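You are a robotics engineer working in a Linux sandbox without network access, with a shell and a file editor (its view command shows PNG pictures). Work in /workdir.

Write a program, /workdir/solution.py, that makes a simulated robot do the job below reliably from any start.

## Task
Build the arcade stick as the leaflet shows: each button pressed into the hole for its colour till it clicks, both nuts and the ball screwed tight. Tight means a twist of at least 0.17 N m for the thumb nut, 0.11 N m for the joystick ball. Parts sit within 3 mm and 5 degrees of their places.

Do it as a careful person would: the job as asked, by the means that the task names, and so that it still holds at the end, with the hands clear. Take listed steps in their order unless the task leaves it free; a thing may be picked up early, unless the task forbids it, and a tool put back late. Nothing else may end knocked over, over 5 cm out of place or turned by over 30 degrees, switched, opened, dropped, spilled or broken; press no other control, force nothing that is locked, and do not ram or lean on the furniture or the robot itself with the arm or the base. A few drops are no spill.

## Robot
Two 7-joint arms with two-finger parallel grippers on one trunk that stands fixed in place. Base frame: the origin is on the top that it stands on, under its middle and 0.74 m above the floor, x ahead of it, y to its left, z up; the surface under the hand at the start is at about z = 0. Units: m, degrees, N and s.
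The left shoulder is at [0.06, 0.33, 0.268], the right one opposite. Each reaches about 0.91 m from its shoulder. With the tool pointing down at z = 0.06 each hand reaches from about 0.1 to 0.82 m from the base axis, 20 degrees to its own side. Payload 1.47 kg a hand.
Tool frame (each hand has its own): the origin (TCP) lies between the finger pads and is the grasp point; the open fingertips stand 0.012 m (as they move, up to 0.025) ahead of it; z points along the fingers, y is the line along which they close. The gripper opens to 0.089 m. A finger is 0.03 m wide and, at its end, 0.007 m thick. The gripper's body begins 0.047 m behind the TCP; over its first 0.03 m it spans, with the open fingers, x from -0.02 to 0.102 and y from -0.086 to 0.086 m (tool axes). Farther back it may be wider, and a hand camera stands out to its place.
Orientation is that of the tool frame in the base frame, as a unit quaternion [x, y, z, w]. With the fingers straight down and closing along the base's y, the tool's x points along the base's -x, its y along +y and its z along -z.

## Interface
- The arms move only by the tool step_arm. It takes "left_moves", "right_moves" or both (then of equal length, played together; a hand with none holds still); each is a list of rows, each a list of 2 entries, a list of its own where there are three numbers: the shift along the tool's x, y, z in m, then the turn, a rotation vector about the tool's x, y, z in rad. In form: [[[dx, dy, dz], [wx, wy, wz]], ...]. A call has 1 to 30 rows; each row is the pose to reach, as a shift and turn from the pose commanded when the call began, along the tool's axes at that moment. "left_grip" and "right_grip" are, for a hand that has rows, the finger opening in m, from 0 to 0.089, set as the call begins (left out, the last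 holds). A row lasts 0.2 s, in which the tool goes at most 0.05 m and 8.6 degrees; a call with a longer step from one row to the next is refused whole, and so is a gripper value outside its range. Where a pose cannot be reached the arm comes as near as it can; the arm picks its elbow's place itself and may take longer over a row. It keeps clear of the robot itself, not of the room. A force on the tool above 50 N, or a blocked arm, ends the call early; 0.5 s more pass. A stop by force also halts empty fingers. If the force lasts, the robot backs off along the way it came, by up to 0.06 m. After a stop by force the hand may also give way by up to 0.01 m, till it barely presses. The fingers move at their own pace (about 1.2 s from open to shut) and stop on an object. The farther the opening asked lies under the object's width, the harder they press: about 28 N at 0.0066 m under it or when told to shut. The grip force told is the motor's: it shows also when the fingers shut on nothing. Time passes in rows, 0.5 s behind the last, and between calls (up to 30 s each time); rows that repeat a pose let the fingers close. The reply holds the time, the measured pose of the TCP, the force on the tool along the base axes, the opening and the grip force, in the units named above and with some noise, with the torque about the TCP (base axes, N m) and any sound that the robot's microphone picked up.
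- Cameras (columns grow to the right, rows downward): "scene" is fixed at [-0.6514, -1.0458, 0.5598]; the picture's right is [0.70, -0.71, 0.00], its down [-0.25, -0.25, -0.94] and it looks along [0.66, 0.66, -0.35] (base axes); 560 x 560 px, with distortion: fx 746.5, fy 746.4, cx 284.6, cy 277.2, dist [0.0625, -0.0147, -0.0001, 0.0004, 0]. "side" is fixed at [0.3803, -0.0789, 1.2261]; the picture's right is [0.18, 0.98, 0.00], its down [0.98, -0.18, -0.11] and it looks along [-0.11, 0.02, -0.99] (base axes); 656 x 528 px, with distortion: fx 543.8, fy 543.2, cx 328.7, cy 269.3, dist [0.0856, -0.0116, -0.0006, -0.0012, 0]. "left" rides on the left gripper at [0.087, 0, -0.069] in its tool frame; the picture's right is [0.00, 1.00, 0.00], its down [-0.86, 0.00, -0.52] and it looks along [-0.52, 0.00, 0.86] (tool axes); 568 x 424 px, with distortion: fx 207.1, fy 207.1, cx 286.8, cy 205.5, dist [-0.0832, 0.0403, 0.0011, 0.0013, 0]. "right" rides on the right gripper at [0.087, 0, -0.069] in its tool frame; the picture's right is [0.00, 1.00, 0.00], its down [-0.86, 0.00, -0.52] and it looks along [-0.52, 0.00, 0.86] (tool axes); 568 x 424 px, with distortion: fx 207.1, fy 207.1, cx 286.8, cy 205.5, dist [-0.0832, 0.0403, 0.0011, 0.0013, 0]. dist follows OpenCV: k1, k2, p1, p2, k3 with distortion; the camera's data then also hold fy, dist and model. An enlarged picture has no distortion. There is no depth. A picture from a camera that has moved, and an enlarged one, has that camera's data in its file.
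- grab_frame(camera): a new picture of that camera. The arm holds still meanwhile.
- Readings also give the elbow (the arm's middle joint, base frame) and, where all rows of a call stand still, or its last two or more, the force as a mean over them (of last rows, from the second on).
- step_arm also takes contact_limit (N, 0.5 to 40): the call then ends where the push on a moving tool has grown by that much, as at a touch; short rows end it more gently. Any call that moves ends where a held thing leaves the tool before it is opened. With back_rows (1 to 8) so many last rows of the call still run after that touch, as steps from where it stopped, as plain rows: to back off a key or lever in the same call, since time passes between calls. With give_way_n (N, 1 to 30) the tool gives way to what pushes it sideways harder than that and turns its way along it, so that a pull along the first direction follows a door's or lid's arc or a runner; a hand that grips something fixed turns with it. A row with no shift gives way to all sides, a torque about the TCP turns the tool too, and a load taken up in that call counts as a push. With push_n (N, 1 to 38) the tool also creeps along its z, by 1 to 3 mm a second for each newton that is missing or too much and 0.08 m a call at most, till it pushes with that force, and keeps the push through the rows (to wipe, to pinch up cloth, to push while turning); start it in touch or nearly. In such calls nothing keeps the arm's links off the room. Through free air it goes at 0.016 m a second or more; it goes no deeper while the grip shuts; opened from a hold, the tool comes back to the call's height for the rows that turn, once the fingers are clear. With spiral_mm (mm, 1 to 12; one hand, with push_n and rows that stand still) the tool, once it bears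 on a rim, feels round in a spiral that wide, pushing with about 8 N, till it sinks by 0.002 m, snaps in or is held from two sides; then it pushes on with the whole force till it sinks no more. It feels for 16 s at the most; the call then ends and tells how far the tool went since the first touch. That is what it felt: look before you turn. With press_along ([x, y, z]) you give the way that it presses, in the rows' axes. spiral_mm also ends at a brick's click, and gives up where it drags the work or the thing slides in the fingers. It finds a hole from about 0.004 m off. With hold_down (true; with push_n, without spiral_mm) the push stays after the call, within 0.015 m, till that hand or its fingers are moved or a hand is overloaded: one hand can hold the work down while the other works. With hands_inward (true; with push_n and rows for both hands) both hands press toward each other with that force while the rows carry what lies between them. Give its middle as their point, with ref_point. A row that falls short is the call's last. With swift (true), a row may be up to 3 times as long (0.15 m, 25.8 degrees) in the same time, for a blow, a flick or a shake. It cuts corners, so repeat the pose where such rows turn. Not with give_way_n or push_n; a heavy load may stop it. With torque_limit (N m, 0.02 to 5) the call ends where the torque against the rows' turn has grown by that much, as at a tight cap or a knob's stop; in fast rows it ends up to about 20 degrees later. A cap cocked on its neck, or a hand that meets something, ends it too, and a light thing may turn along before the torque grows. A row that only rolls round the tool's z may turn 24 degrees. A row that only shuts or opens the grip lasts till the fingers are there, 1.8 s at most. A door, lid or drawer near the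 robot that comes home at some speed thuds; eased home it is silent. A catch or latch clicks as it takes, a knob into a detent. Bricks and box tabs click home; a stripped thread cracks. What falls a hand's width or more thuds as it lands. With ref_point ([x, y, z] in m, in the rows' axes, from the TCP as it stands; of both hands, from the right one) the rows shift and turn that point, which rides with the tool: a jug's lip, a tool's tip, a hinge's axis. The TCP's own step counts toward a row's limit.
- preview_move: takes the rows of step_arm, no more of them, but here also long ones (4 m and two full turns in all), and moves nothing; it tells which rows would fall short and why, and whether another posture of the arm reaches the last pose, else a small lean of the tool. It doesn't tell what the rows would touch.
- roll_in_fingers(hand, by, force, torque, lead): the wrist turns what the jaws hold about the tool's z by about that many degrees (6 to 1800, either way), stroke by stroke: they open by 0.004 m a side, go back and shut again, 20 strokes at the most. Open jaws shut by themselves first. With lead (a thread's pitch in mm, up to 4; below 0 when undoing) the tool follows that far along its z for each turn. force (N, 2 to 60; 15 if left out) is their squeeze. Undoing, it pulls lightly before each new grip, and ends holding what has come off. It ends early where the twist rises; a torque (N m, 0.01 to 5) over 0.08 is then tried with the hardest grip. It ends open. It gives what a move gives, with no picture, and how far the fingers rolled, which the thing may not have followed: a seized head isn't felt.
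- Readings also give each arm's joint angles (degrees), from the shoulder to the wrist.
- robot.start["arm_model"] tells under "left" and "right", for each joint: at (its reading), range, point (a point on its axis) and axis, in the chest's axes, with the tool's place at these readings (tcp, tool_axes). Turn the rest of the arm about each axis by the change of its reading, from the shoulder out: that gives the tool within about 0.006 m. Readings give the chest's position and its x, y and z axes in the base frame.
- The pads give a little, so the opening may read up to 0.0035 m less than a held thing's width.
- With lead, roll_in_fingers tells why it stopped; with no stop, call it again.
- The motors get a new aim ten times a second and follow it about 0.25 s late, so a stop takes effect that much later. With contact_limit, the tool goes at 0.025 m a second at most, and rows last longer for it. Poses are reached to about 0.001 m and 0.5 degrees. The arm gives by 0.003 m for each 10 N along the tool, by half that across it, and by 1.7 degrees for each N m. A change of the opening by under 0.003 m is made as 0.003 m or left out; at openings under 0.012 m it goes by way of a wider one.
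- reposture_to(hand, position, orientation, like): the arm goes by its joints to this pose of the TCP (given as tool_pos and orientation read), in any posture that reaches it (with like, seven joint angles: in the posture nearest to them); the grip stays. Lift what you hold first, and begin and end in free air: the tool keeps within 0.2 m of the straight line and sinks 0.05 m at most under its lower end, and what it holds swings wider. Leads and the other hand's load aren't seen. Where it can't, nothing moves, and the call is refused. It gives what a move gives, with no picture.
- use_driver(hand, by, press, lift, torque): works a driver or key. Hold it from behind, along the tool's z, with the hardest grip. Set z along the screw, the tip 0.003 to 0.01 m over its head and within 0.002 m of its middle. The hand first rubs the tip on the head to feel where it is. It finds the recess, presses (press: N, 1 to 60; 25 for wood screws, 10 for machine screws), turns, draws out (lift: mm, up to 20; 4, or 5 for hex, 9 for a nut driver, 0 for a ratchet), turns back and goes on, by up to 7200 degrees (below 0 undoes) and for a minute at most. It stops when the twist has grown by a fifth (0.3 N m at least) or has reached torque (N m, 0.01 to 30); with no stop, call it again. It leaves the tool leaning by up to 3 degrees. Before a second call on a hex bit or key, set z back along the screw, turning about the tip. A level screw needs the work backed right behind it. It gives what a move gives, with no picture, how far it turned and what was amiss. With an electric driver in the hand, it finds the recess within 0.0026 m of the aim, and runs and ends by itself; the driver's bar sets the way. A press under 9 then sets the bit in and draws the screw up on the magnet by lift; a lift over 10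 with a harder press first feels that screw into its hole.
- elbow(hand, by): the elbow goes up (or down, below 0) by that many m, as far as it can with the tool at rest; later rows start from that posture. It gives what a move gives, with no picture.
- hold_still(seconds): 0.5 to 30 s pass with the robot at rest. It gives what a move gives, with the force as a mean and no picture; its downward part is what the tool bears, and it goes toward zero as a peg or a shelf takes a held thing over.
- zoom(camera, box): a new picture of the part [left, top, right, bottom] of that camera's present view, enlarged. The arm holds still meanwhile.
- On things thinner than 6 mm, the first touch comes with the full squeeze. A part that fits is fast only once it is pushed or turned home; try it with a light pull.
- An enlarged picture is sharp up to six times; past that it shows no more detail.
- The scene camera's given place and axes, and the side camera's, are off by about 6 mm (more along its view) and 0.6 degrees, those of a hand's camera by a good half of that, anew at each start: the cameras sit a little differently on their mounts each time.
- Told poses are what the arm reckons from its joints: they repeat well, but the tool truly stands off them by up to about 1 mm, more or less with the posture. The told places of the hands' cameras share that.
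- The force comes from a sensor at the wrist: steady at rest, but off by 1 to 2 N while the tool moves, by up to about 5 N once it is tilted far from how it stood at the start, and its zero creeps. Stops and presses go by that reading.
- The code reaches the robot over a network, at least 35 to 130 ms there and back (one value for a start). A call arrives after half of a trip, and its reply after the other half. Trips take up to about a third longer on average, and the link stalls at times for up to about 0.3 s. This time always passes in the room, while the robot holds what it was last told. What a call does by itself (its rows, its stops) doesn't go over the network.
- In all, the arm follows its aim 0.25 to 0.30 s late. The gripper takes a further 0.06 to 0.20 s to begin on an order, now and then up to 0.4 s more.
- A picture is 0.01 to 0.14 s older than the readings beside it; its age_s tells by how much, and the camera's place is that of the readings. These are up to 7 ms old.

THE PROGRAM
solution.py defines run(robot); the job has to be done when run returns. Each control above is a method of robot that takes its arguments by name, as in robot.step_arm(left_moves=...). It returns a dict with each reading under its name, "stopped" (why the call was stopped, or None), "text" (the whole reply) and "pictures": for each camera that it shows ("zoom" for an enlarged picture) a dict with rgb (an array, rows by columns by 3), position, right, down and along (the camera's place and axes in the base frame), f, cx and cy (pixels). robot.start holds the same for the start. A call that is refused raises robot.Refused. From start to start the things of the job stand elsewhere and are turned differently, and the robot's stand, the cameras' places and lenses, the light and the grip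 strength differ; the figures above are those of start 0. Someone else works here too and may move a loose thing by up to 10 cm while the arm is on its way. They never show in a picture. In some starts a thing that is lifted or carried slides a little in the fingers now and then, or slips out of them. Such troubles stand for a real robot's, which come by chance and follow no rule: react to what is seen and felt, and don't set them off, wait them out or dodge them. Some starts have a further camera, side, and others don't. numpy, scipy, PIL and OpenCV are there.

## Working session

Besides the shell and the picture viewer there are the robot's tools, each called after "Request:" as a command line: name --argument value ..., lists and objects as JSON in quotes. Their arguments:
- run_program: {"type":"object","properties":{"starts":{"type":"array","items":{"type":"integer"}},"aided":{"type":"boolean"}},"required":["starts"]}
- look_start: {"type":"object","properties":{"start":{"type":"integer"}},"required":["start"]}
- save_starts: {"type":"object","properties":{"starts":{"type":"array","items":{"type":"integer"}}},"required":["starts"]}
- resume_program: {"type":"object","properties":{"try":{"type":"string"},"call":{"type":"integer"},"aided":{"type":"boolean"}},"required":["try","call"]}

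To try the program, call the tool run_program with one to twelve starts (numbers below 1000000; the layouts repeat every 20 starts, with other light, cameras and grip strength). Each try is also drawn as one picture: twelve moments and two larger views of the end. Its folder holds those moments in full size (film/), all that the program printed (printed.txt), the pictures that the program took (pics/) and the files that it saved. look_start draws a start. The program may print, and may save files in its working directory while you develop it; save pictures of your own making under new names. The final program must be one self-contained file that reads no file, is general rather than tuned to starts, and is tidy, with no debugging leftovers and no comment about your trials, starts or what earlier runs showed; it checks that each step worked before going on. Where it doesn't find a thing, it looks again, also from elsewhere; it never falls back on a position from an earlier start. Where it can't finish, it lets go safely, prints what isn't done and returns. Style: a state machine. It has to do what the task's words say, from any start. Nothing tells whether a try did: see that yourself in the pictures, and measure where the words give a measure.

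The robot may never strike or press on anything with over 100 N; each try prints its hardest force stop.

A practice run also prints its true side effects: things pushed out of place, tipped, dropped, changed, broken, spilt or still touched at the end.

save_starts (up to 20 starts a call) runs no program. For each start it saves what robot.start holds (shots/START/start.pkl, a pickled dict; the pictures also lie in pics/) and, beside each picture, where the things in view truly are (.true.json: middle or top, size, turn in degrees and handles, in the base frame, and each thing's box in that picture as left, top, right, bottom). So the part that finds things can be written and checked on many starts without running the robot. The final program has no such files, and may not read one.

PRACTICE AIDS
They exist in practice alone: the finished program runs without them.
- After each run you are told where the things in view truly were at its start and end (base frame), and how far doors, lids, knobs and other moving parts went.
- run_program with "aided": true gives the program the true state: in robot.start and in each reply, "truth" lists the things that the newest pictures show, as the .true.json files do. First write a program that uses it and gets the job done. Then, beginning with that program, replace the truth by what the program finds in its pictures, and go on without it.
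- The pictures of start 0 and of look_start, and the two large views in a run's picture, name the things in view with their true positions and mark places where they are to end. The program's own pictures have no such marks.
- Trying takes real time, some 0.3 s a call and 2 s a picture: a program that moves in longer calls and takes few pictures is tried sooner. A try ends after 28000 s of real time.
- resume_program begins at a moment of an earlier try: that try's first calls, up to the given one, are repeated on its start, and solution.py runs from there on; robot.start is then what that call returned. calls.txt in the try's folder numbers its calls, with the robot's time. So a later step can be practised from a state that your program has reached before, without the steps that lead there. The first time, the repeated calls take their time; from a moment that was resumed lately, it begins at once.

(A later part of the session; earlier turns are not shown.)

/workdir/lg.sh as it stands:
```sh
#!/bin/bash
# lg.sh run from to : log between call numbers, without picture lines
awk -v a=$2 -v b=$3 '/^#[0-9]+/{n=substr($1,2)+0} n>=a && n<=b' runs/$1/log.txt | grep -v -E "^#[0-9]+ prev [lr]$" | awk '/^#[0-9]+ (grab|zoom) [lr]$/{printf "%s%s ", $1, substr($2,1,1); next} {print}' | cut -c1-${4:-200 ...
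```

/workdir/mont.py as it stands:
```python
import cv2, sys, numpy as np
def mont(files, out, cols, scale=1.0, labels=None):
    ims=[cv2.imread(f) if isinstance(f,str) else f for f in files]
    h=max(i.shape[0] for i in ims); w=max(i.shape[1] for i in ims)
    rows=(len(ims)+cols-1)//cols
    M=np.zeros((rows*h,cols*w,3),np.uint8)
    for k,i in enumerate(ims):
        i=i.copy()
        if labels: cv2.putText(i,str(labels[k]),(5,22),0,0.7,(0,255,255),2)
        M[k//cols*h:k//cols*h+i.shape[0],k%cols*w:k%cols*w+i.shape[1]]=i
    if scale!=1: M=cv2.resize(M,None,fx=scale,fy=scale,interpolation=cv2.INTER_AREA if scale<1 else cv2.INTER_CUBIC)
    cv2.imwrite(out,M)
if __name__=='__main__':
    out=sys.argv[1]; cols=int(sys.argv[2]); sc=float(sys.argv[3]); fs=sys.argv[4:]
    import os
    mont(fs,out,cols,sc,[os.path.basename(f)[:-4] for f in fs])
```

Request:
run_program --starts '[142,143,147,153]' --aided true

```text
start 142: the program ran to its end; ended at 644 s after 432 calls; force stops 0; side effects: none; picture: runs/050_start142/film.png
truly, at the start (base frame, m): circuit board middle [0.48, 0.474, 0.019], turned -164.0 degrees; joystick unit middle [0.514, 0.356, 0.039], turned -65.0 degrees; button panel middle [0.219, 0.598, 0.026], turned -81.0 degrees; shaft sleeve middle [0.523, 0.031, 0.015], turned -67.0 degrees; dust washer middle [0.45, -0.153, 0.019], turned -91.0 degrees; thumb nut middle [0.382, -0.137, 0.007], turned 82.0 degrees; thumb nut middle [0.525, 0.197, 0.007], turned 8.0 degrees; orange arcade button middle [0.245, -0.046, 0.015], turned -171.0 degrees; teal arcade button middle [0.133, -0.158, 0.015], turned -66.0 degrees; white arcade button middle [0.216, 0.051, 0.015], turned 109.0 degrees; purple arcade button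 middle [0.518, 0.076, 0.015], turned -173.0 degrees; teal arcade button middle [0.259, -0.151, 0.015], turned -5.0 degrees; purple arcade button middle [0.545, -0.206, 0.015], turned 169.0 degrees; orange arcade button middle [0.428, 0.166, 0.015], turned -21.0 degrees; white arcade button middle [0.358, -0.061, 0.015], turned -116.0 degrees; start button middle [0.389, 0.054, 0.015], turned -179.0 degrees
truly, at the end (base frame, m): circuit board middle [0.299, 0.21, 0.018], turned -90.0 degrees; joystick unit middle [0.322, 0.334, 0.047], turned -91.0 degrees; button panel middle [0.219, 0.598, 0.026], turned -81.0 degrees; shaft sleeve middle [0.523, 0.031, 0.015], turned -67.0 degrees; dust washer middle [0.45, -0.153, 0.019], turned -91.0 degrees; thumb nut middle [0.382, -0.137, 0.007], turned 82.0 degrees; thumb nut middle [0.525, 0.197, 0.007], turned 8.0 degrees; orange arcade button middle [0.245, -0.046, 0.015], turned -171.0 degrees; teal arcade button middle [0.133, -0.158, 0.015], turned -66.0 degrees; white arcade button middle [0.216, 0.051, 0.015], turned 109.0 degrees; purple arcade button middle [0.518, 0.076, 0.015], turned -173.0 degrees; teal arcade button middle [0.259, -0.151, 0.015], turned -5.0 degrees; purple arcade button middle [0.545, -0.206, 0.015], turned 169.0 degrees; orange arcade button middle [0.428, 0.166, 0.015], turned -21.0 degrees; white arcade button middle [0.358, -0.061, 0.015], turned -116.0 degrees; start button middle [0.389, 0.054, 0.015], turned -179.0 degrees
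CARRY: the left hand was stopped short: dropped
CARRY: the left hand was stopped short: dropped
PICK: the fingers met something on their way to the joystick
CARRY: the left hand was stopped short: dropped
No joystick is to be found.
Not done: joystick, panel, thumb nut, thumb nut, start button, orange button, teal button, white button, purple button, teal button, purple button, orange button, white button, sleeve, washer, ball
calls 432 time 644s cpu 487s hues ['orange', 'teal', 'grey', 'purple', 'teal', 'purple', 'orange', 'grey']

start 143: the program ran to its end; ended at 439 s after 315 calls; force stops 0; side effects: none; picture: runs/050_start143/film.png
truly, at the start (base frame, m): circuit board middle [0.465, 0.527, 0.019], turned 108.0 degrees; joystick unit middle [0.393, 0.164, 0.039], turned -8.0 degrees; button panel middle [0.212, 0.552, 0.026], turned -70.0 degrees; shaft sleeve middle [0.46, 0.154, 0.015], turned -96.0 degrees; dust washer middle [0.404, -0.175, 0.019], turned -90.0 degrees; thumb nut middle [0.324, -0.005, 0.007], turned 30.0 degrees; thumb nut middle [0.115, -0.042, 0.007], turned -55.0 degrees; orange arcade button middle [0.524, -0.098, 0.015], turned 117.0 degrees; teal arcade button middle [0.202, 0.008, 0.015], turned 77.0 degrees; white arcade button middle [0.103, -0.236, 0.015], turned -124.0 degrees; purple arcade button middle [0.234, -0.057, 0.015], turned -75.0 degrees; teal arcade button middle [0.494, -0.179, 0.015], turned -45.0 degrees; purple arcade button middle [0.026, -0.106, 0.015], turned -120.0 degrees; orange arcade button middle [0.185, -0.193, 0.015], turned 82.0 degrees; white arcade button middle [0.325, -0.145, 0.015], turned 124.0 degrees; start button middle [0.481, 0.22, 0.015], turned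 155.0 degrees
truly, at the end (base frame, m): circuit board middle [0.249, 0.16, 0.018], turned -90.0 degrees; joystick unit middle [0.241, 0.285, 0.047], turned 0.0 degrees; button panel middle [0.249, 0.199, 0.048], turned -90.0 degrees; shaft sleeve middle [0.46, 0.154, 0.015], turned -96.0 degrees; dust washer middle [0.404, -0.175, 0.019], turned -90.0 degrees; thumb nut middle [0.324, -0.005, 0.007], turned 30.0 degrees; thumb nut middle [0.115, -0.042, 0.007], turned -55.0 degrees; orange arcade button middle [0.524, -0.098, 0.015], turned 117.0 degrees; teal arcade button middle [0.202, 0.008, 0.015], turned 77.0 degrees; white arcade button middle [0.103, -0.236, 0.015], turned -124.0 degrees; purple arcade button middle [0.234, -0.057, 0.015], turned -75.0 degrees; teal arcade button middle [0.494, -0.179, 0.015], turned -45.0 degrees; purple arcade button middle [0.026, -0.106, 0.015], turned -120.0 degrees; orange arcade button middle [0.185, -0.193, 0.015], turned 82.0 degrees; white arcade button middle [0.325, -0.145, 0.015], turned 124.0 degrees; start button middle [0.481, 0.22, 0.015], turned 155.0 degrees
CARRY: the left hand was stopped short: dropped
CARRY: the left hand was stopped short: dropped
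CARRY: the left hand was stopped short: dropped
APPROACH: the right hand does not get clear
APPROACH: the left arm finds no way to its place
CARRY: the left hand was stopped short: dropped
calls 315 time 439s cpu 189s hues ['orange', 'teal', 'grey', 'purple', 'teal', 'purple', 'orange', 'grey']

start 147: the program ran to its end; ended at 725 s after 412 calls; force stops 0; side effects: none; picture: runs/050_start147/film.png
truly, at the start (base frame, m): circuit board middle [0.481, 0.465, 0.014], turned 87.0 degrees; joystick unit middle [0.434, 0.092, 0.039], turned -170.0 degrees; button panel middle [0.247, 0.396, 0.026], turned -98.0 degrees; shaft sleeve middle [0.257, -0.298, 0.015], turned 140.0 degrees; dust washer middle [0.449, -0.382, 0.019], turned -92.0 degrees; thumb nut middle [0.267, -0.251, 0.007], turned -134.0 degrees; thumb nut middle [0.156, -0.128, 0.007], turned -85.0 degrees; orange arcade button middle [0.53, -0.112, 0.015], turned -134.0 degrees; teal arcade button middle [0.141, 0.047, 0.015], turned 120.0 degrees; white arcade button middle [0.308, -0.381, 0.015], turned 178.0 degrees; purple arcade button middle [0.522, -0.002, 0.015], turned 49.0 degrees; teal arcade button middle [0.099, -0.03, 0.015], turned 141.0 degrees; purple arcade button middle [0.264, -0.187, 0.015], turned -63.0 degrees; orange arcade button middle [0.193, -0.218, 0.015], turned -167.0 degrees; white arcade button middle [0.383, -0.265, 0.015], turned -74.0 degrees; start button middle [0.368, -0.202, 0.015], turned 140.0 degrees
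truly, at the end (base frame, m): circuit board middle [0.299, 0.01, 0.018], turned -90.0 degrees; joystick unit middle [0.326, 0.135, 0.045], turned 180.0 degrees; button panel middle [0.247, 0.396, 0.026], turned -98.0 degrees; shaft sleeve middle [0.257, -0.298, 0.015], turned 140.0 degrees; dust washer middle [0.449, -0.382, 0.019], turned -92.0 degrees; thumb nut middle [0.267, -0.251, 0.007], turned -134.0 degrees; thumb nut middle [0.156, -0.128, 0.007], turned -85.0 degrees; orange arcade button middle [0.53, -0.112, 0.015], turned -134.0 degrees; teal arcade button middle [0.141, 0.047, 0.015], turned 120.0 degrees; white arcade button middle [0.308, -0.381, 0.015], turned 178.0 degrees; purple arcade button middle [0.522, -0.002, 0.015], turned 49.0 degrees; teal arcade button middle [0.099, -0.03, 0.015], turned 141.0 degrees; purple arcade button middle [0.264, -0.187, 0.015], turned -63.0 degrees; orange arcade button middle [0.193, -0.218, 0.015], turned -167.0 degrees; white arcade button middle [0.383, -0.265, 0.015], turned -74.0 degrees; start button middle [0.368, -0.202, 0.015], turned 140.0 degrees
CARRY: the left hand was stopped short: dropped
CARRY: the left hand was stopped short: dropped
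PICK: the fingers met something on their way to the joystick
No joystick is to be found.
Not done: joystick, panel, thumb nut, thumb nut, start button, orange button, teal button, white button, purple button, teal button, purple button, orange button, white button, sleeve, washer, ball
calls 412 time 725s cpu 776s hues ['orange', 'teal', 'grey', 'purple', 'teal', 'purple', 'orange', 'grey']

start 153: the program ran to its end; ended at 398 s after 287 calls; force stops 0; side effects: none; picture: runs/050_start153/film.png
truly, at the start (base frame, m): circuit board middle [0.496, 0.359, 0.019], turned -76.0 degrees; joystick unit middle [0.484, 0.128, 0.039], turned -139.0 degrees; button panel middle [0.298, 0.502, 0.026], turned -98.0 degrees; shaft sleeve middle [0.456, -0.115, 0.023], turned -132.0 degrees; dust washer middle [0.454, -0.225, 0.019], turned -90.0 degrees; thumb nut middle [0.47, -0.29, 0.007], turned -59.0 degrees; thumb nut middle [0.491, 0.045, 0.007], turned -80.0 degrees; orange arcade button middle [0.108, -0.004, 0.015], turned -65.0 degrees; teal arcade button middle [0.269, -0.097, 0.015], turned -67.0 degrees; white arcade button middle [0.31, -0.3, 0.015], turned 66.0 degrees; purple arcade button middle [0.36, -0.18, 0.015], turned -61.0 degrees; teal arcade button middle [0.4, -0.308, 0.015], turned 53.0 degrees; purple arcade button middle [0.594, -0.129, 0.015], turned 114.0 degrees; orange arcade button middle [0.171, 0.167, 0.015], turned 116.0 degrees; white arcade button middle [0.123, -0.166, 0.015], turned -60.0 degrees; start button middle [0.363, -0.056, 0.015], turned 142.0 degrees
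truly, at the end (base frame, m): circuit board middle [0.3, 0.11, 0.018], turned -90.0 degrees; joystick unit middle [0.291, 0.235, 0.047], turned 179.0 degrees; button panel middle [0.299, 0.149, 0.048], turned -90.0 degrees; shaft sleeve middle [0.456, -0.115, 0.023], turned -132.0 degrees; dust washer middle [0.454, -0.225, 0.019], turned -90.0 degrees; thumb nut middle [0.47, -0.29, 0.007], turned -59.0 degrees; thumb nut middle [0.491, 0.045, 0.007], turned -80.0 degrees; orange arcade button middle [0.108, -0.004, 0.015], turned -65.0 degrees; teal arcade button middle [0.269, -0.097, 0.015], turned -67.0 degrees; white arcade button middle [0.31, -0.3, 0.015], turned 66.0 degrees; purple arcade button middle [0.36, -0.18, 0.015], turned -61.0 degrees; teal arcade button middle [0.4, -0.308, 0.015], turned 53.0 degrees; purple arcade button middle [0.594, -0.129, 0.015], turned 114.0 degrees; orange arcade button middle [0.171, 0.167, 0.015], turned 116.0 degrees; white arcade button middle [0.123, -0.166, 0.015], turned -60.0 degrees; start button middle [0.363, -0.056, 0.015], turned 142.0 degrees
CARRY: the left hand was stopped short: dropped
CARRY: the left hand was stopped short: dropped
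CARRY: the left hand was stopped short: dropped
CARRY: the left hand was stopped short: dropped
calls 287 time 397s cpu 181s hues ['orange', 'teal', 'grey', 'purple', 'teal', 'purple', 'orange', 'grey']
```

```bash
cd /workdir && for s in 142 147; do echo "--- $s"; grep -n "DROP\|TROUBLE\|add joy\|^== \(SEARCH\|APPROACH\)\|fit locate joy" runs/050_start$s/log.txt | cut -c1-200; done; ./lg.sh 050_start147 175 250 200 | head -70
```

```text
--- 142
96:>>  add joystick [515.4 357.2  -2.5] yaw 24.6 tilt 0.0
123:== APPROACH after #94 board left cost 1.0 seats True stance 0/0 from [480.2 473.4   9.9] yaw -164.5 tilt 0.9 to [299.3 210.4  11. ] yaw -90.4 tilt 0.0
152:>> DROP board 7 of 34 [433.7 423.9  65.3] yaw -146.8 tilt 0.4
155:!! TROUBLE carry the left hand was stopped short: dropped
159:== SEARCH after #119 
170:== APPROACH after #125 board left cost 1.0 seats True stance 0/0 from [438.4 407.5  26.4] yaw -136.1 tilt 19.3 to [299.3 210.4  11. ] yaw -90.4 tilt 0.0
210:== APPROACH after #150 joystick left cost 2.0 seats True stance 0/0 from [515.4 357.2  -2.5] yaw 24.6 tilt 0.0 to [292.1 335.8   8.1] yaw -89.8 tilt 0.0
220:>>  fit locate joystick [516.  357.7  -0.1] yaw 24.9 tilt 0.0 moved [0.8 0.2 2.5] sup 0.99 n 107
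223:>>  fit locate joystick [516.  357.7   0.1] yaw 24.9 tilt 0.0 moved [-0.   0.   0.1] sup 0.95 n 203
235:>> DROP joystick 45 of 47 [296.5 332.8  22.4] yaw -96.2 tilt 0.2
238:!! TROUBLE carry the left hand was stopped short: dropped
242:== SEARCH after #172 
250:>>  add joystick [296.6 333.9  14.6] yaw -179.9 tilt 12.1
252:== APPROACH after #179 joystick left cost 7.1 seats False stance 0/0 from [296.6 333.9  14.6] yaw -89.9 tilt 12.1 to [490. 300.   0.] yaw 90.2 tilt 0.0
260:>>  fit locate joystick [297.1 335.6  14.1] yaw -89.6 tilt 12.0 moved [-1.7  0.3 -0.6] sup 0.87 n 82
263:>>  fit locate joystick [296.8 335.1  13.7] yaw -89.9 tilt 11.9 moved [ 0.5 -0.3 -0.3] sup 0.77 n 143
266:!! TROUBLE pick the fingers met something on their way to the joystick
269:== SEARCH after #189 
276:>>  add joystick [296.1 333.6  14. ] yaw -179.7 tilt 11.8
278:== APPROACH after #195 joystick left cost 8.5 seats False stance 0/0 from [296.1 333.6  14. ] yaw 90.3 tilt 11.8 to [490. 320.   0.] yaw -89.8 tilt 0.0
285:>>  fit locate joystick [294.7 334.1  13. ] yaw 90.2 tilt 11.5 moved [ 0.5  1.5 -0.7] sup 0.95 n 87
288:>>  fit locate joystick [294.8 333.9  13.3] yaw 90.2 tilt 11.5 moved [-0.2 -0.1  0.3] sup 0.93 n 171
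298:>> DROP joystick 12 of 29 [361.1 319.5  54.9] yaw 156.7 tilt 7.2
301:!! TROUBLE carry the left hand was stopped short: dropped
305:== SEARCH after #212 
--- 147
53:>>  add joystick [436.2  89.2  -1.2] yaw 10.2 tilt 0.0
119:== APPROACH after #90 board left cost 0.5 seats True stance 0/0 from [482.1 465.1   5.5] yaw 86.7 tilt 4.8 to [299.1   9.2  11. ] yaw -90.3 tilt 0.0
141:>> DROP board 12 of 35 [303.2 293.   39.5] yaw 19.9 tilt 3.1
144:!! TROUBLE carry the left hand was stopped short: dropped
148:== SEARCH after #108 
160:== APPROACH after #115 board left cost 1.6 seats True stance 0/0 from [308.3 272.9  28.1] yaw 19.8 tilt 0.2 to [299.1   9.2  11. ] yaw -90.3 tilt 0.0
199:== APPROACH after #139 joystick left cost 0.8 seats True stance 0/0 from [436.2  89.2  -1.2] yaw -169.8 tilt 0.0 to [291.4 134.3   8.4] yaw 89.7 tilt 0.0
213:>>  fit locate joystick [433.   91.6  -0.2] yaw -170.3 tilt 0.0 moved [ 2.6 -3.   1. ] sup 1.00 n 108
216:>>  fit locate joystick [433.2  91.7   0.3] yaw -170.3 tilt 0.0 moved [-0.1  0.   0.4] sup 0.93 n 198
226:>> DROP joystick 12 of 22 [365.8 111.6  52. ] yaw 136.0 tilt 0.2
229:!! TROUBLE carry the left hand was stopped short: dropped
233:== SEARCH after #163 
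255:>>  add joystick [363.  135.7  32.9] yaw 180.0 tilt 71.8
257:== APPROACH after #184 joystick right cost 10.1 seats True stance 0/0 from [363.  135.7  32.9] yaw 180.0 tilt 71.8 to [291.4 134.3   8.4] yaw -90.3 tilt 0.0
271:>>  fit locate joystick [359.1 133.2  30.2] yaw -178.2 tilt 69.4 moved [3.8 2.5 2.9] sup 0.82 n 46
274:>>  fit locate joystick [359.3 133.2  29.9] yaw -178.4 tilt 69.7 moved [ 0.2  0.  -0.3] sup 0.81 n 115
277:!! TROUBLE pick the fingers met something on their way to the joystick
280:== SEARCH after #198 
#175z #176z #177z #178z #179z #180z #181z #182 281s repo l  p 358.2,104.7,199.9 q 38,-17,-1,139,-0,58,-120 F 0,0,0 w 65.7/0 
#183g #184z >>  add joystick [363.  135.7  32.9] yaw 180.0 tilt 71.8
== CHOOSE after #184 
== APPROACH after #184 joystick right cost 10.1 seats True stance 0/0 from [363.  135.7  32.9] yaw 180.0 tilt 71.8 to [291.4 134.3   8.4] yaw -90.3 tilt 0.0
#185 316s repo l  p 400.2,499.4,330.2 q -25,-19,-1,120,-0,80,0 F 0,-0,0 w 65.7/0 
#186 319s step r grip=0.074 p 219.7,-674.8,329.7 q -66,-19,1,120,0,80,-0 F -0,0,0 w 74.1/0 
#187 reposture_to right REFUSED it found no way there; nothing moved
#188 323s repo r  p 323.3,135.4,200.4 q 68,17,18,122,-85,77,137 F -0,-0,-1 w 74.1/0 
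#190 326s step r  p 322.8,135.8,136.0 q 68,25,17,122,-89,77,144 F -0,-1,-1 w 74.1/0 
== LOCATE after #190 
#191g #192z >>  add orange button [ 529.6 -116.8   -4.1] yaw 0.0 tilt 0.0
#193z >>  add ball [ 643.5 -261.2   -1.6] yaw 0.0 tilt 0.0
#194z >>  fit locate joystick [359.1 133.2  30.2] yaw -178.2 tilt 69.4 moved [3.8 2.5 2.9] sup 0.82 n 46
#195 331s step r lim=8 p 319.5,134.0,80.3 q 68,32,16,120,-90,76,148 F -0,-1,-1 w 74.1/0 
#196z >>  fit locate joystick [359.3 133.2  29.9] yaw -178.4 tilt 69.7 moved [ 0.2  0.  -0.3] sup 0.81 n 115
== PICK after #196 
#197 333s step r lim=6 p 318.6,134.3,67.6 q 69,35,16,119,-90,77,150 F -0,-0,-1 w 74.1/0 stopped in row 2 (right hand): TOUCH
!! TROUBLE pick the fingers met something on their way to the joystick
== RECOVER after #197 
#198 335s step r  p 319.8,134.1,127.7 q 68,26,17,121,-87,76,144 F -0,-1,-1 w 74.1/0 
== SEARCH after #198 
#200 337s step r  p 264.6,37.1,199.8 q 68,-1,23,142,-75,75,139 F -0,-1,-1 w 74.1/0 
#201 340s repo r  p 220.4,-674.2,330.1 q -66,-19,1,120,1,80,-1 F -0,0,0 w 74.1/0 
#202 343s repo l  p 362.9,135.8,199.8 q 32,-19,0,141,0,58,-0 F 0,0,-0 w 65.7/0 
#203g #204z #205z #206z #207z #208z #209 379s repo l  p 363.4,136.3,199.8 q 30,-20,2,142,1,58,119 F 1,0,0 w 65.7/0 
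#210g #211z #212z #213z #214z #215z #216z #217z #218z #219 419s repo l  p 362.9,136.0,199.9 q 34,-20,-1,141,-0,58,-120 F 0,-0,0 w 65.7/0 
#220g #221z #222 454s repo l  p 386.0,177.9,329.7 q 24,-41,0,143,0,57,-0 F 0,-1,0 w 65.7/0 
#223g #224 457s repo l  p 290.7,54.0,330.3 q 49,-41,1,143,1,56,-1 F 0,-0,0 w 65.7/0 
#225g #226 460s repo l  p 419.8,330.2,329.7 q 0,-41,-0,143,-0,56,0 F 0,-0,0 w 65.7/0 
#227g #228 464s repo l  p 152.7,-17.5,330.0 q 73,-41,1,143,2,56,-1 F 0,0,0 w 65.7/0 
#229g #230z #231z #232 472s repo l  p 386.2,482.0,329.8 q -24,-42,-0,143,-0,56,0 F 0,-0,-0 w 65.7/0 
#233g #234 476s repo l  p 292.0,605.4,329.6 q -49,-41,-1,143,-1,57,1 F 1,-0,-0 w 65.7/0 
#235g #236 480s repo l  p 399.8,499.9,329.9 q -26,-19,-1,120,-0,80,0 F 0,0,-0 w 65.7/0 
#237 483s repo r  p 290.8,-54.1,330.4 q 49,-42,1,143,1,56,-0 F -0,-0,0 w 74.1/0 
#238g #239 486s repo r  p 153.4,18.2,330.6 q 73,-41,1,142,1,57,-1 F -1,-0,0 w 74.1/0 
#240g #241z #242z #243z #244 493s repo r  p 386.2,-178.2,329.6 q 24,-41,0,143,0,56,-0 F -0,-0,0 w 74.1/0 
#245g #246z #247z #248z #249z #250 500s repo r  p 419.9,-330.7,330.0 q 0,-41,-0,143,0,57,-0 F 0,0,-0 w 74.1/0 
```

```bash
cd /workdir && sed -n 1,276p src/s2_models.py
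```

```text
# ---------------------------------------------------------------- what tells a part from its background
# Each contrast is higher on the part, and scaled so that a step of 1 is the weakest true edge.

TABLE_RGB = np.array([160.0, 132.0, 92.0])
HUES = {"wood": (0.17, 0.01), "grey": (0.02, 0.005), "orange": (0.44, -0.025), "red": (0.40, -0.18),
        "teal": (-0.24, 0.14), "green": (-0.04, 0.20), "navy": (-0.15, -0.03), "purple": (-0.08, -0.15)}


def chroma(rgb):
    """Warmth and greenness, which don't change with shade."""
    return rgb @ np.float32([[1, -0.5], [0, 1], [-1, -0.5]]) / (rgb.sum(axis=-1, keepdims=True) + 12)


def hue_masks(rgb):
    nearest = np.argmin(np.linalg.norm(chroma(rgb)[..., None, :] - np.float32(list(HUES.values())), axis=-1), axis=-1)
    return {name: nearest == k for k, name in enumerate(HUES)}


def tinted(name):
    return lambda rgb: -np.linalg.norm(chroma(rgb) - HUES[name], axis=-1) / 0.04


def grey(rgb):
    return -chroma(rgb)[..., 0] / 0.02


def reddish(rgb):
    """Holds also where glare turns a flat red face pink."""
    return chroma(rgb) @ np.float32([0.5, -1]) / 0.04


def bright(rgb):
    return np.log(rgb.mean(axis=-1) + 8) / 0.06


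def dark(rgb):
    return -bright(rgb)


def darkest(rgb):
    """Like dark, but blind to the edges of shadows next to a black part."""
    level = dark(rgb)
    return np.maximum(level, level.max(axis=-1, keepdims=True) - 8)


def any_change(rgb):
    """For edges that may go either way."""
    return np.concatenate([chroma(rgb) / 0.02, bright(rgb)[..., None]], axis=-1)


# ---------------------------------------------------------------- the kit
# The case and the panel share their axes: x runs from the joystick to the buttons, y toward START.

def box(x, y, length, width, z0, z1, count=12):
    return Box(*np.array([x, y, length, width, z0, z1]) * MM, count)


def cylinder(x, y, diameter, z0, z1, count=32):
    return Cylinder(*np.array([x, y, diameter, z0, z1]) * MM, count)


SHAFT_AT = (-85, -8)
STUDS_AT = [(-122, 62), (122, -62)]
START_AT = (-35, 52)
BUTTONS_AT = [(-15, 5), (23, 20), (61, 20), (99, 14), (-15, -35), (23, -20), (61, -20), (99, -26)]
FLOOR_Z, RAIL_Z, RIM_Z, PANEL_Z, STUD_Z = 8, 11, 46, 50, 60

CASE = box(0, 0, 280, 160, 0, RIM_Z, (30, 16))
CASE_INSIDE = box(0, 0, 268, 148, FLOOR_Z, RIM_Z, (30, 16))
POSTS = [cylinder(*at, 16, FLOOR_Z, RIM_Z) for at in STUDS_AT]
RAILS = [box(40, y, 140.6, 4.7, FLOOR_Z, RAIL_Z, (20, 1)) for y in (18.5, -29.5)]
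POCKET = box(*SHAFT_AT, 61.4, 61.4, FLOOR_Z, 17, 10)
POCKET_INSIDE = box(*SHAFT_AT, 55, 55, FLOOR_Z, 17, 10)


def over_the_rim(edges, eye):
    """Keeps the edges inside the case that its walls don't hide."""
    ray = eye - edges.points
    crossing = edges.points + ray * ((CASE.z1 - edges.points[:, 2]) / ray[:, 2])[:, None]
    return edges.where(CASE_INSIDE.covers(crossing, -2 * MM) & ~hidden(edges.points, eye, POSTS))


def case_model(eye):
    rim = CASE.ring(CASE.z1)
    rim.where(np.sum(rim.outward * (eye - rim.points), axis=1) < 0)
    black = [POCKET.outline(eye), POCKET_INSIDE.outline(eye, True)] + [rail.outline(eye) for rail in RAILS]
    return ([rim.shown_by(grey), CASE_INSIDE.ring(CASE.z1, True).shown_by(bright)]
            + [over_the_rim(edges, eye).shown_by(darkest) for edges in black])


PLATE = box(0, 0, 280, 160, -4, 0, (30, 18))
HOLES = {at: cylinder(*at, size, -4, 0, int(size)) for size, places in
         ((30.2, BUTTONS_AT), (24, [START_AT]), (22, [SHAFT_AT]), (7.5, STUDS_AT)) for at in places}


def panel_model(eye):
    """The panel's frame lies in its upper face. Its edge mirrors the table, and is then dark rather than blue."""
    navy, foot = tinted("navy"), PLATE.outline(eye).points[:, 2] < 0
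    return ([PLATE.outline(eye).where(~foot).shown_by(navy), PLATE.outline(eye).where(foot).shown_by(lambda rgb: navy(rgb) + dark(rgb))]
            + [hole.outline(eye, True).shown_by(navy) for hole in HOLES.values()])


CARD = box(0, 0, 144, 76, 0, 1.6, (24, 14))
CARD_HOLES = [cylinder(x, 28, 6, 0, 1.6, 16) for x in (-62, 62)]
BLOCK = box(0, 0, 32, 16, 1.6, 13.6, (8, 4))


def board_model(eye):
    green = tinted("green")
    card = [CARD.outline(eye)] + [hole.outline(eye, True) for hole in CARD_HOLES]
    return ([edges.where(~hidden(edges.points, eye, [BLOCK])).shown_by(green) for edges in card]
            + [BLOCK.outline(eye).shown_by(lambda rgb: -green(rgb))])


BODY = box(0, 0, 54, 54, 0, 36.5, 14)
SHAFT = [cylinder(0, 0, 9, 36.5, 69), cylinder(0, 0, 6, 69, 78)]


def joystick_model(eye):
    """A black box with a thin metal top."""
    if eye[2] < BODY.z1 + 10 * MM:
        shaft = SHAFT[0].flanks(eye)
        return ([edges.shown_by(darkest) for edges in BODY.ends(eye) + [BODY.flanks(eye)]]
                + [shaft.where(~hidden(shaft.points, eye, [BODY])).shown_by(any_change)])
    top = BODY.ring(BODY.z1)
    front = np.sum(top.outward * (eye - top.points), axis=1) > 0
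    return [top.where(~front & ~hidden(top.points, eye, SHAFT)).shown_by(any_change),
            BODY.ring(BODY.z1 - 1.5 * MM).where(front).shown_by(bright),
            BODY.ring(BODY.z0).where(front).shown_by(darkest), BODY.flanks(eye).shown_by(darkest),
            SHAFT[0].flanks(eye).shown_by(any_change)]


def face_ring(solid, eye, hole=False):
    """The rim of the end that faces the eye, if that shows well."""
    z, side = (solid.z1, 1) if eye[2] > solid.z1 else (solid.z0, -1)
    shows = side * unit(eye - UP * z)[2] > 0.3
    return solid.ring(z, hole).where(np.full(solid.count, shows)).shown_by(any_change)


def round_model(solids, contrast, bore):
    """The outline of a turned part, with the mouth of its bore."""
    def model(eye):
        return silhouette(solids, eye, contrast) + [face_ring(bore, eye, True)]
    return model


def button_solids(size):
    """The body, the flange, the cap and the sole of a button for a hole of that size."""
    return [cylinder(0, 0, size - 0.6, 4.2, 21), cylinder(0, 0, size + 3, 21, 24.4),
            cylinder(0, 0, size - 5.2, 24.4, 30), cylinder(0, 0, size - 5.4, 0.2, 0.4)]


def button_model(size, hue):
    solids = button_solids(size)
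    chamfer = [cylinder(0, 0, size - 5.4, 0.3, 4.2), cylinder(0, 0, size - 3.6, 1.7, 4.2), cylinder(0, 0, size - 1.8, 3.2, 4.2)]

    def model(eye):
        facing = np.sum(solids[0].rim()[1] * eye[:2], axis=1) > 0
        rims = [face_ring(solid, eye).where(facing) for solid in (solids[1:3] if eye[2] > 15 * MM else solids[1::2])]
        return silhouette(solids, eye, tinted(hue), chamfer) + rims
    return model


NUT = cylinder(0, 0, 24.7, 4, 13, 50)
NUT_COLLAR = cylinder(0, 0, 18, 0, 4)
NUT_BORE = cylinder(0, 0, 6.6, 0, 13, 16)
SLEEVE = cylinder(0, 0, 14, 0, 30, 24)
SLEEVE_BORE = cylinder(0, 0, 10, 0, 30, 16)
WASHER = cylinder(0, 0, 38, 0, 2.5, 48)
WASHER_BORE = cylinder(0, 0, 15, 0, 2.5, 24)
BALL_RADIUS = 17.35 * MM
BALL_CENTRE = UP * 16 * MM
BALL_BORE = cylinder(0, 0, 6.5, 0, 10, 16)
BALL_HULL = [cylinder(0, 0, 34.7, 9, 23), cylinder(0, 0, 28, 4, 28), cylinder(0, 0, 17, 0, 33.4)]


def nut_model(eye):
    """Mainly the end that faces the eye shows: its sides mirror the table."""
    if unit(eye)[2] > 0.6:
        return [face_ring(NUT, eye), face_ring(NUT_BORE, eye, True)]
    if unit(eye)[2] < -0.6:
        rim = face_ring(NUT, eye)
        return [rim.where(~hidden(rim.points, eye, [NUT_COLLAR])), face_ring(NUT_COLLAR, eye), face_ring(NUT_BORE, eye, True)]
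    return silhouette([NUT, NUT_COLLAR], eye, any_change) + [face_ring(NUT_BORE, eye, True)]


def ball_model(eye):
    toward = unit(eye - BALL_CENTRE)
    across = unit(np.cross(toward, [0.6, 0.8, 0.01]))
    angle = np.arange(48)[:, None] * 2 * np.pi / 48
    outward = np.cos(angle) * across + np.sin(angle) * np.cross(toward, across)
    sine = BALL_RADIUS / np.linalg.norm(eye - BALL_CENTRE)
    points = BALL_CENTRE + BALL_RADIUS * (sine * toward + np.sqrt(1 - sine ** 2) * outward)
    return [Edges(points, np.cross(toward, outward), outward, tinted("red"), points[:, 2] > 1 * MM),
            BALL_BORE.ring(0, True).where(np.full(BALL_BORE.count, unit(eye)[2] < -0.3)).shown_by(bright)]


@dataclass(eq=False)
class Kind:
    """A kind of part. Its frame lies in its foot; lengths without a unit are in mm."""
    name: str
    hue: str
    model: object
    hull: list  # the main solid first
    width: float = 0  # between the fingers, in the grip that seats it
    tips: float = 0  # height of the fingertips over its foot, in that grip
    girth: float = 0  # between the fingers, in a leaning grip
    waist: float = 0  # height at which that grip takes it
    symmetry: int = 15  # a turn that leaves it the same
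    rests: tuple = (0,)  # heights that it is commonly found at
    lying: float = 90  # its tilt when it lies on its side

    def __post_init__(self):
        self.skin = np.concatenate([solid.skin() for solid in self.hull])
        self.middle = UP * (self.hull[0].z0 + self.hull[0].z1) / 2
        self.radius = gap(self.skin, self.middle).max()

    def resting(self, place, yaw=0.0, tilt=0.0):
        """Its pose when it rests on place."""
        R = tipped(yaw, tilt)
        return Pose(place - np.append((R @ self.middle)[:2], (self.skin @ R[2]).min()), R)

    def same_poses(self, pose):
        """The poses that can't be told from this one."""
        if self in SMALL_KINDS and 2 < pose.tilt < 178:
            pose = Pose(pose.p, tipped(heading(pose.R[:, 2]), pose.tilt))
        return [pose @ flat(0, 0, 0, yaw) for yaw in range(0, 360, self.symmetry)]


def button_kind(name, hue, size):
    return Kind(name, hue, button_model(size, hue), button_solids(size), size - 6, 25, size + 3, 22.7, lying=84)


BOARD = Kind("board", "green", board_model, [CARD, BLOCK], 16, 4, 16, 9, symmetry=360)
JOYSTICK = Kind("joystick", "grey", joystick_model, [BODY] + SHAFT, 54, 20, 54, 22, symmetry=90)
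PANEL = Kind("panel", "navy", panel_model, [PLATE], symmetry=360)
THUMB_NUT = Kind("thumb nut", "grey", nut_model, [NUT, NUT_COLLAR], 24.5, 4.5, 24.5, 8.5, rests=(0, 8))
START = button_kind("start button", "red", 24)
BUTTONS = {hue: button_kind(f"{hue} button".replace("grey", "white"), hue, 30) for hue in ("orange", "teal", "purple", "grey")}
SHAFT_SLEEVE = Kind("sleeve", "red", round_model([SLEEVE], tinted("red"), SLEEVE_BORE), [SLEEVE], 14, 15, 14, 23, rests=(0, 8))
DUST_WASHER = Kind("washer", "red", round_model([WASHER], reddish, WASHER_BORE), [WASHER], 38, -1, 38, 1.5, rests=(0, 18))
BALL = Kind("ball", "red", ball_model, BALL_HULL, 34, 8, 34, 16)
SMALL_KINDS = [THUMB_NUT, START, *BUTTONS.values(), SHAFT_SLEEVE, DUST_WASHER, BALL]
KIT = {kind: 2 if kind is THUMB_NUT or kind in BUTTONS.values() else 1 for kind in [BOARD, JOYSTICK, PANEL] + SMALL_KINDS}
LAID_IN = (BOARD, JOYSTICK, PANEL, SHAFT_SLEEVE, DUST_WASHER)
TIGHT = {THUMB_NUT: 0.25, BALL: 0.17}  # N m, half as much again as the least that is tight


@dataclass(eq=False)
class Part:
    kind: Kind
    pose: Pose

    @property
    def body(self):
        return self.pose, self.kind.hull

    @property
    def skin(self):
        return self.pose(self.kind.skin)


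def seat(kind, at, z):
    """A part in its place, in the case's frame."""
    return Part(kind, Pose(np.array([*at, z]) * MM))


def leaflet_steps(hues):
    """All parts in their seats, in the leaflet's order."""
    return ([seat(BOARD, (40, 0), RAIL_Z), seat(JOYSTICK, SHAFT_AT, FLOOR_Z), seat(PANEL, (0, 0), PANEL_Z)]
            + [seat(THUMB_NUT, at, PANEL_Z) for at in STUDS_AT]
            + [seat(START, START_AT, PANEL_Z - 21)]
            + [seat(BUTTONS[hue], at, PANEL_Z - 21) for hue, at in zip(hues, BUTTONS_AT)]
            + [seat(SHAFT_SLEEVE, SHAFT_AT, 44.5), seat(DUST_WASHER, SHAFT_AT, PANEL_Z), seat(BALL, SHAFT_AT, 78)])
```

```bash
cd /workdir && ./lg.sh 050_start142 208 240 200 | head -30; python3 mont.py my/a.png 3 0.7 runs/050_start147/p0184.jpg runs/050_start147/p0191.jpg runs/050_start147/p0196.jpg runs/050_start147/p0203.jpg runs/050_start147/p0210.jpg runs/050_start147/p0220.jpg $(ls runs/050_start142/p02[1-3]*.jpg | head -6)
```

```text
#208 266s step l  p 366.5,312.2,91.9 q 9,2,2,139,-13,65,-2 F 1,-0,-1 w 54.1/28 
>> DROP joystick 12 of 29 [361.1 319.5  54.9] yaw 156.7 tilt 7.2
#209 267s step l grip=0.0681 p 374.3,312.1,91.5 q 8,4,1,136,-10,66,1 F 1,0,0 w 68.5/0 
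#210 269s step l grip=0.0 p 374.2,312.1,91.4 q 8,4,1,136,-10,66,1 F 1,0,0 w 0.0/23 
!! TROUBLE carry the left hand was stopped short: dropped
== RECOVER after #210 foot [   1.2 -122.1   54.4]
#211 271s step l grip=0.0661 p 374.2,312.1,91.3 q 8,4,1,136,-10,66,1 F 1,0,0 w 66.6/0 
#212 273s step l  p 373.9,312.1,140.0 q 8,-2,1,134,-9,74,-1 F 0,-0,0 w 66.6/0 
== SEARCH after #212 
#214 274s step l  p 373.7,312.4,199.8 q 8,-7,2,128,-9,84,-2 F 1,0,-0 w 66.6/0 
#215 276s repo l  p 367.5,316.1,199.8 q 3,-31,0,150,-0,61,0 F 0,-0,0 w 66.6/0 
#216g #217z #218z #219z #220z #221 312s repo l  p 367.0,316.0,199.9 q 1,-31,2,150,1,61,119 F 0,0,-0 w 66.6/0 
#222g #223z #224 349s repo l  p 367.3,315.9,199.6 q 5,-31,-2,150,-1,60,-119 F 0,-0,-0 w 66.6/0 
#225g #226z #227 383s repo l  p 420.0,329.6,330.0 q -0,-41,0,143,0,57,0 F 0,-0,-0 w 66.6/0 
#228g #229 386s repo l  p 386.4,177.7,329.9 q 24,-41,1,143,0,57,-0 F 1,-0,-0 w 66.6/0 
#230g #231z #232 390s repo l  p 386.2,482.6,329.7 q -24,-41,-1,143,-1,57,1 F 1,-0,-0 w 66.6/0 
#233g #234z #235 394s repo l  p 290.7,54.1,330.2 q 49,-42,1,143,1,56,-0 F 0,-0,-0 w 66.6/0 
#236g #237z #238z #239z #240z 
```

View /workdir/my/a.png

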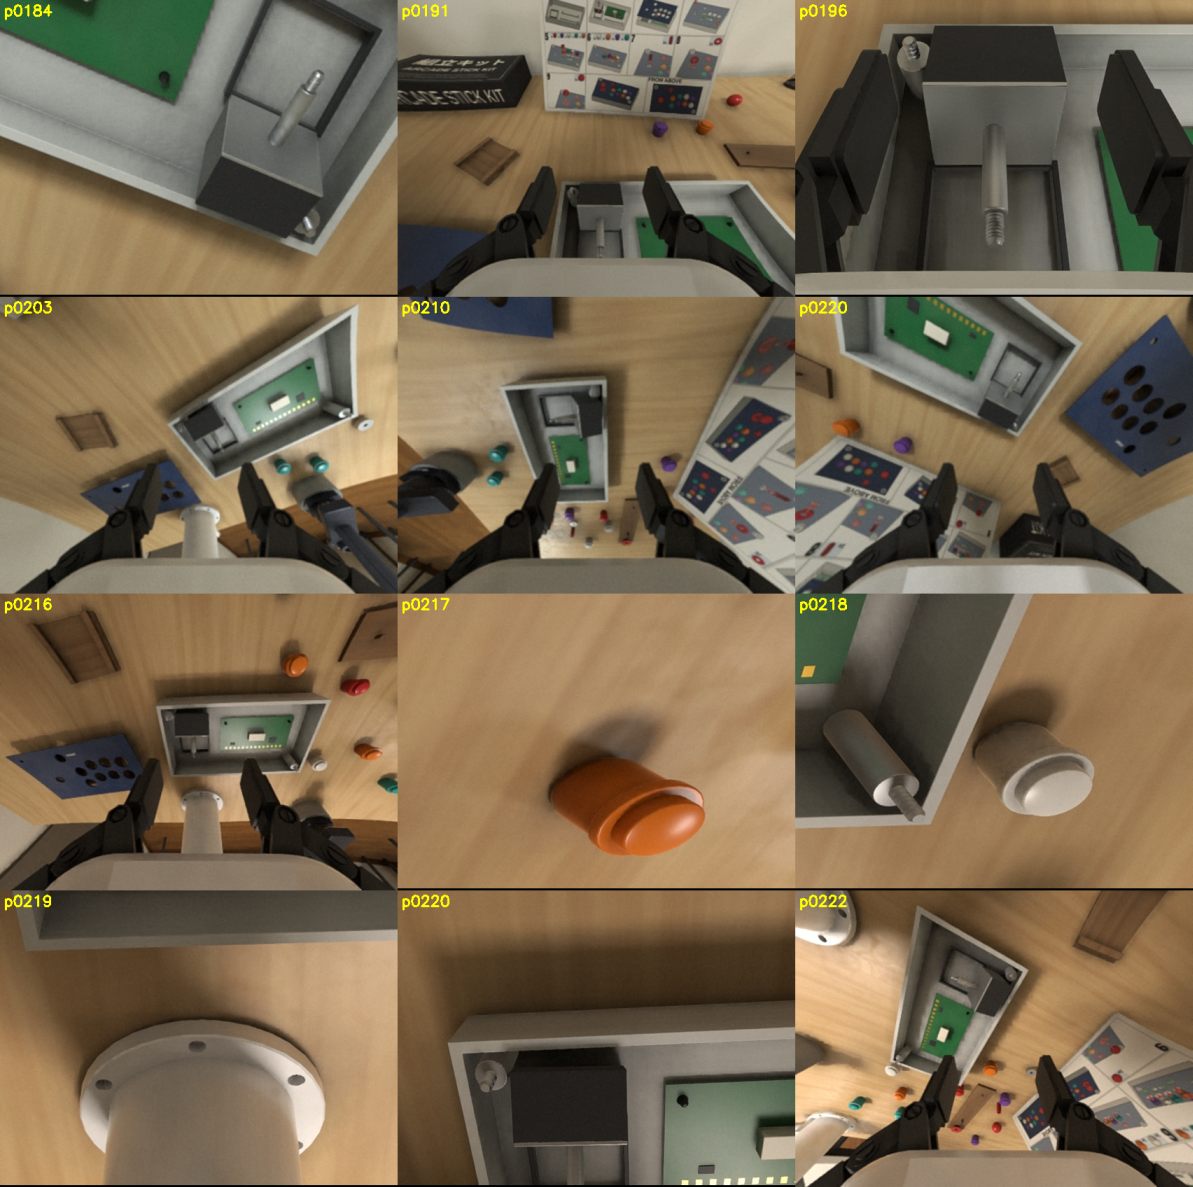

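```bash
cd /workdir && sed -n 252,268p runs/050_start142/log.txt | cut -c1-220; echo; n=$(grep -n "does not get clear" runs/050_start143/log.txt | cut -d: -f1); sed -n "$((n-22)),$((n+14))p" runs/050_start143/log.txt | cut -c1-300; grep -h "DROP\|add \(joy\|board\|panel\)" runs/050_start143/log.txt runs/050_start153/log.txt
```

```text
== APPROACH after #179 joystick left cost 7.1 seats False stance 0/0 from [296.6 333.9  14.6] yaw -89.9 tilt 12.1 to [490. 300.   0.] yaw 90.2 tilt 0.0
#180 222s step l grip=0.074 p 319.9,336.2,200.0 q -1,-43,0,157,-0,65,0 F 0,0,0 w 73.6/0 
#181 224s repo l  p 347.3,340.6,200.0 q -17,-43,1,160,25,58,59 F 0,0,0 w 73.6/0 
#182 prev l
#183 226s step l  p 289.4,337.9,140.0 q -19,-55,-1,176,24,56,56 F 0,-0,-0 w 73.6/0 
== LOCATE after #183 
#184 grab l
#185 zoom l
>>  fit locate joystick [297.1 335.6  14.1] yaw -89.6 tilt 12.0 moved [-1.7  0.3 -0.6] sup 0.87 n 82
#186 231s step l lim=8 p 289.1,339.9,84.8 q -13,-43,-5,181,27,40,50 F 0,-0,0 w 73.6/0 
#187 zoom l
>>  fit locate joystick [296.8 335.1  13.7] yaw -89.9 tilt 11.9 moved [ 0.5 -0.3 -0.3] sup 0.77 n 143
== PICK after #187 
#188 232s step l lim=6 p 289.2,339.9,84.9 q -13,-43,-5,181,27,40,50 F 0,-0,0 w 73.6/0 left hand out of reach, approached as far as the arm can: row 1 (row 1: the arm would meet the robot's body; short by 0.018 m and 0.0 
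!! TROUBLE pick the fingers met something on their way to the joystick
== RECOVER after #188 
#189 233s step l  p 288.9,340.2,139.3 q -18,-55,-3,176,22,56,57 F 0,0,-0 w 73.6/0 

== ALIGN after #210 
#211 315s step r  p 240.9,284.1,64.0 q 59,45,19,82,-16,55,-6 F -0,-0,-1 w 54.0/28 
#212 grab r
#213 zoom r
>>  fit measure_grip joystick [240.9 284.6  22.8] yaw -90.7 tilt 0.2 moved [ 0.3 -0.2  0.4] sup 0.75 n 71
>>  fit measure_case case [249.  199.5   0.7] yaw -90.0 tilt 0.0 moved [0.2 0.5 0.7] sup 0.83 n 104
#214 316s step r  p 240.8,284.2,61.6 q 59,45,20,82,-17,55,-7 F -0,-0,-1 w 54.0/27 
== INSERT after #214 
#215 318s step r lim=5 p 240.6,284.3,50.8 q 59,46,19,82,-17,54,-7 F -0,-0,-2 w 54.0/28 stopped in row 2 (right hand): TOUCH
== CHECK after #215 foot [-0.3 -0.4  0.9]
#216 320s step r grip=0.066 p 240.5,284.3,50.7 q 59,46,19,82,-17,54,-7 F -0,-0,-0 w 66.4/0 
#217 321s step r  p 240.8,284.6,131.0 q 59,40,21,79,-15,63,-8 F 0,0,0 w 66.4/0 
#218 zoom r
>>  fit check joystick [241.  284.3   9. ] yaw -90.0 tilt 0.0 moved [0.2 0.1 0.3] sup 0.87 n 77
== CHOOSE after #218 
== APPROACH after #218 panel left cost 3.9 seats True stance 0/0 from [211.1 552.1  28. ] yaw -70.2 tilt 0.0 to [249.  199.5  50.7] yaw -90.0 tilt 0.0
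#219 prev r right hand would fall short: row 3, 4, 5, 6, 7, 8, 9, 10, 11, 12, 13 (row 3: the arm would meet the other arm; short by 0.017 m and 0.0 degrees; another posture of the arm reaches the last pose)
#220 prev r right hand would fall short: row 3, 4, 5, 6, 7, 8, 9, 10, 11, 12, 13, 14, 15 (row 3: the arm would meet the other arm; short by 0.019 m and 0.0 degrees; another posture of the arm reaches the last pose)
#221 prev r right hand would fall short: row 2, 3 (row 2: the arm would meet the other arm; short by 0.04 m and 0.0 degrees; no clear posture reaches the last pose from here; it does with the tool turned by [21.0, 21.0, 0.0] degrees about the base axes)
#222 prev r right hand would fall short: row 3, 4, 5, 6, 7, 8, 9, 10, 11, 12, 13, 14, 15, 16, 17, 18, 19, 20, 21, 22, 23, 24, 25 (row 3: the arm would meet the other arm; short by 0.019 m and 0.0 degrees; no clear posture reaches the last pose from here; it does with the tool turned by [21.0, 21.0, 
#223 323s elbo r by=0.15 p 240.8,284.7,130.8 q 59,40,21,79,-15,63,-8 F -0,0,-0 w 66.4/0 right hand out of reach, approached as far as the arm can: row 1
#224 324s step r  p 233.1,257.7,140.1 q 56,34,22,88,-14,61,-8 F -1,-0,0 w 66.4/0 right hand out of reach, approached as far as the arm can: row 3 (row 3: the arm would meet the other arm; short by 0.017 m and 0.0 degrees)
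!! TROUBLE approach the right hand does not get clear
== RECOVER after #224 
#225 326s step l  p 265.6,649.8,334.8 q -56,-19,-1,119,-0,80,0 F -0,0,0 w 65.7/0 
== CHOOSE after #225 
== APPROACH after #225 panel left cost 4.6 seats True stance -60/0 from [211.1 552.1  28. ] yaw -70.2 tilt 0.0 to [249.  199.5  50.7] yaw -90.0 tilt 0.0
#226 prev r
#227 330s step r  p 178.3,73.7,199.8 q 22,-12,49,130,11,58,-25 F -0,0,0 w 66.4/0 
#228 334s repo r  p 221.5,-674.4,330.1 q -65,-19,0,120,0,80,0 F 0,0,0 w 66.4/0 
#229 336s step l grip=0.0365 p 265.7,649.8,334.7 q -56,-19,-1,119,-0,80,0 F -1,0,0 w 36.4/0 
#230 reposture_to left REFUSED it found no way there; nothing moved
#231 reposture_to left REFUSED it found no way there; nothing moved
!! TROUBLE approach the left arm finds no way to its place
== RECOVER after #231 
#232 337s step l  p 265.7,649.8,340.0 q -56,-19,-1,118,-0,81,0 F 0,0,1 w 36.4/0 
== CHOOSE after #232 
>>  add joystick [394.9 162.   -2.8] yaw 81.7 tilt 0.0
>>  add board [465.8 528.1   8.5] yaw 107.9 tilt 8.8
>>  add panel [211.1 552.1  28. ] yaw -70.2 tilt 0.0
>> DROP board 16 of 44 [408.2 373.1  46.4] yaw 31.5 tilt 4.8
>>  add board [408.4 371.3   6.5] yaw 29.9 tilt 5.1
>> DROP joystick 6 of 18 [385.2 244.   19.2] yaw 91.2 tilt 0.3
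>>  add joystick [384.7 244.9  -0.3] yaw -0.7 tilt 0.0
>> DROP joystick 15 of 22 [294.  263.2  51.5] yaw 114.9 tilt 0.3
>>  add joystick [278.7 274.9  21.6] yaw -6.9 tilt 26.0
>> DROP panel 5 of 23 [265.4 492.   56.7] yaw -75.2 tilt 0.8
>>  add panel [267.9 487.6  30.3] yaw -74.0 tilt 9.2
>>  add joystick [489.3 127.4  -3.1] yaw 40.5 tilt 0.0
>>  add board [494.3 361.2   8.9] yaw -76.0 tilt 0.3
>>  add panel [296.5 499.5  27.1] yaw -97.4 tilt 0.0
>> DROP board 9 of 20 [406.1 260.1  65.4] yaw -75.9 tilt 0.3
>>  add board [425.5 268.1   1.9] yaw -95.1 tilt 1.8
>> DROP joystick 15 of 18 [318.7 213.8  51.8] yaw 82.9 tilt 0.0
>>  add joystick [312.8 219.3  17.3] yaw -5.7 tilt 0.0
>> DROP joystick 7 of 13 [300.2 227.2  22.8] yaw 128.7 tilt 0.5
>>  add joystick [303.2 224.3  17.6] yaw 38.5 tilt 0.4
>> DROP panel 5 of 23 [337.2 438.3  69.1] yaw -95.8 tilt 0.5
>>  add panel [337.7 436.2  28.6] yaw -95.2 tilt 0.0
```

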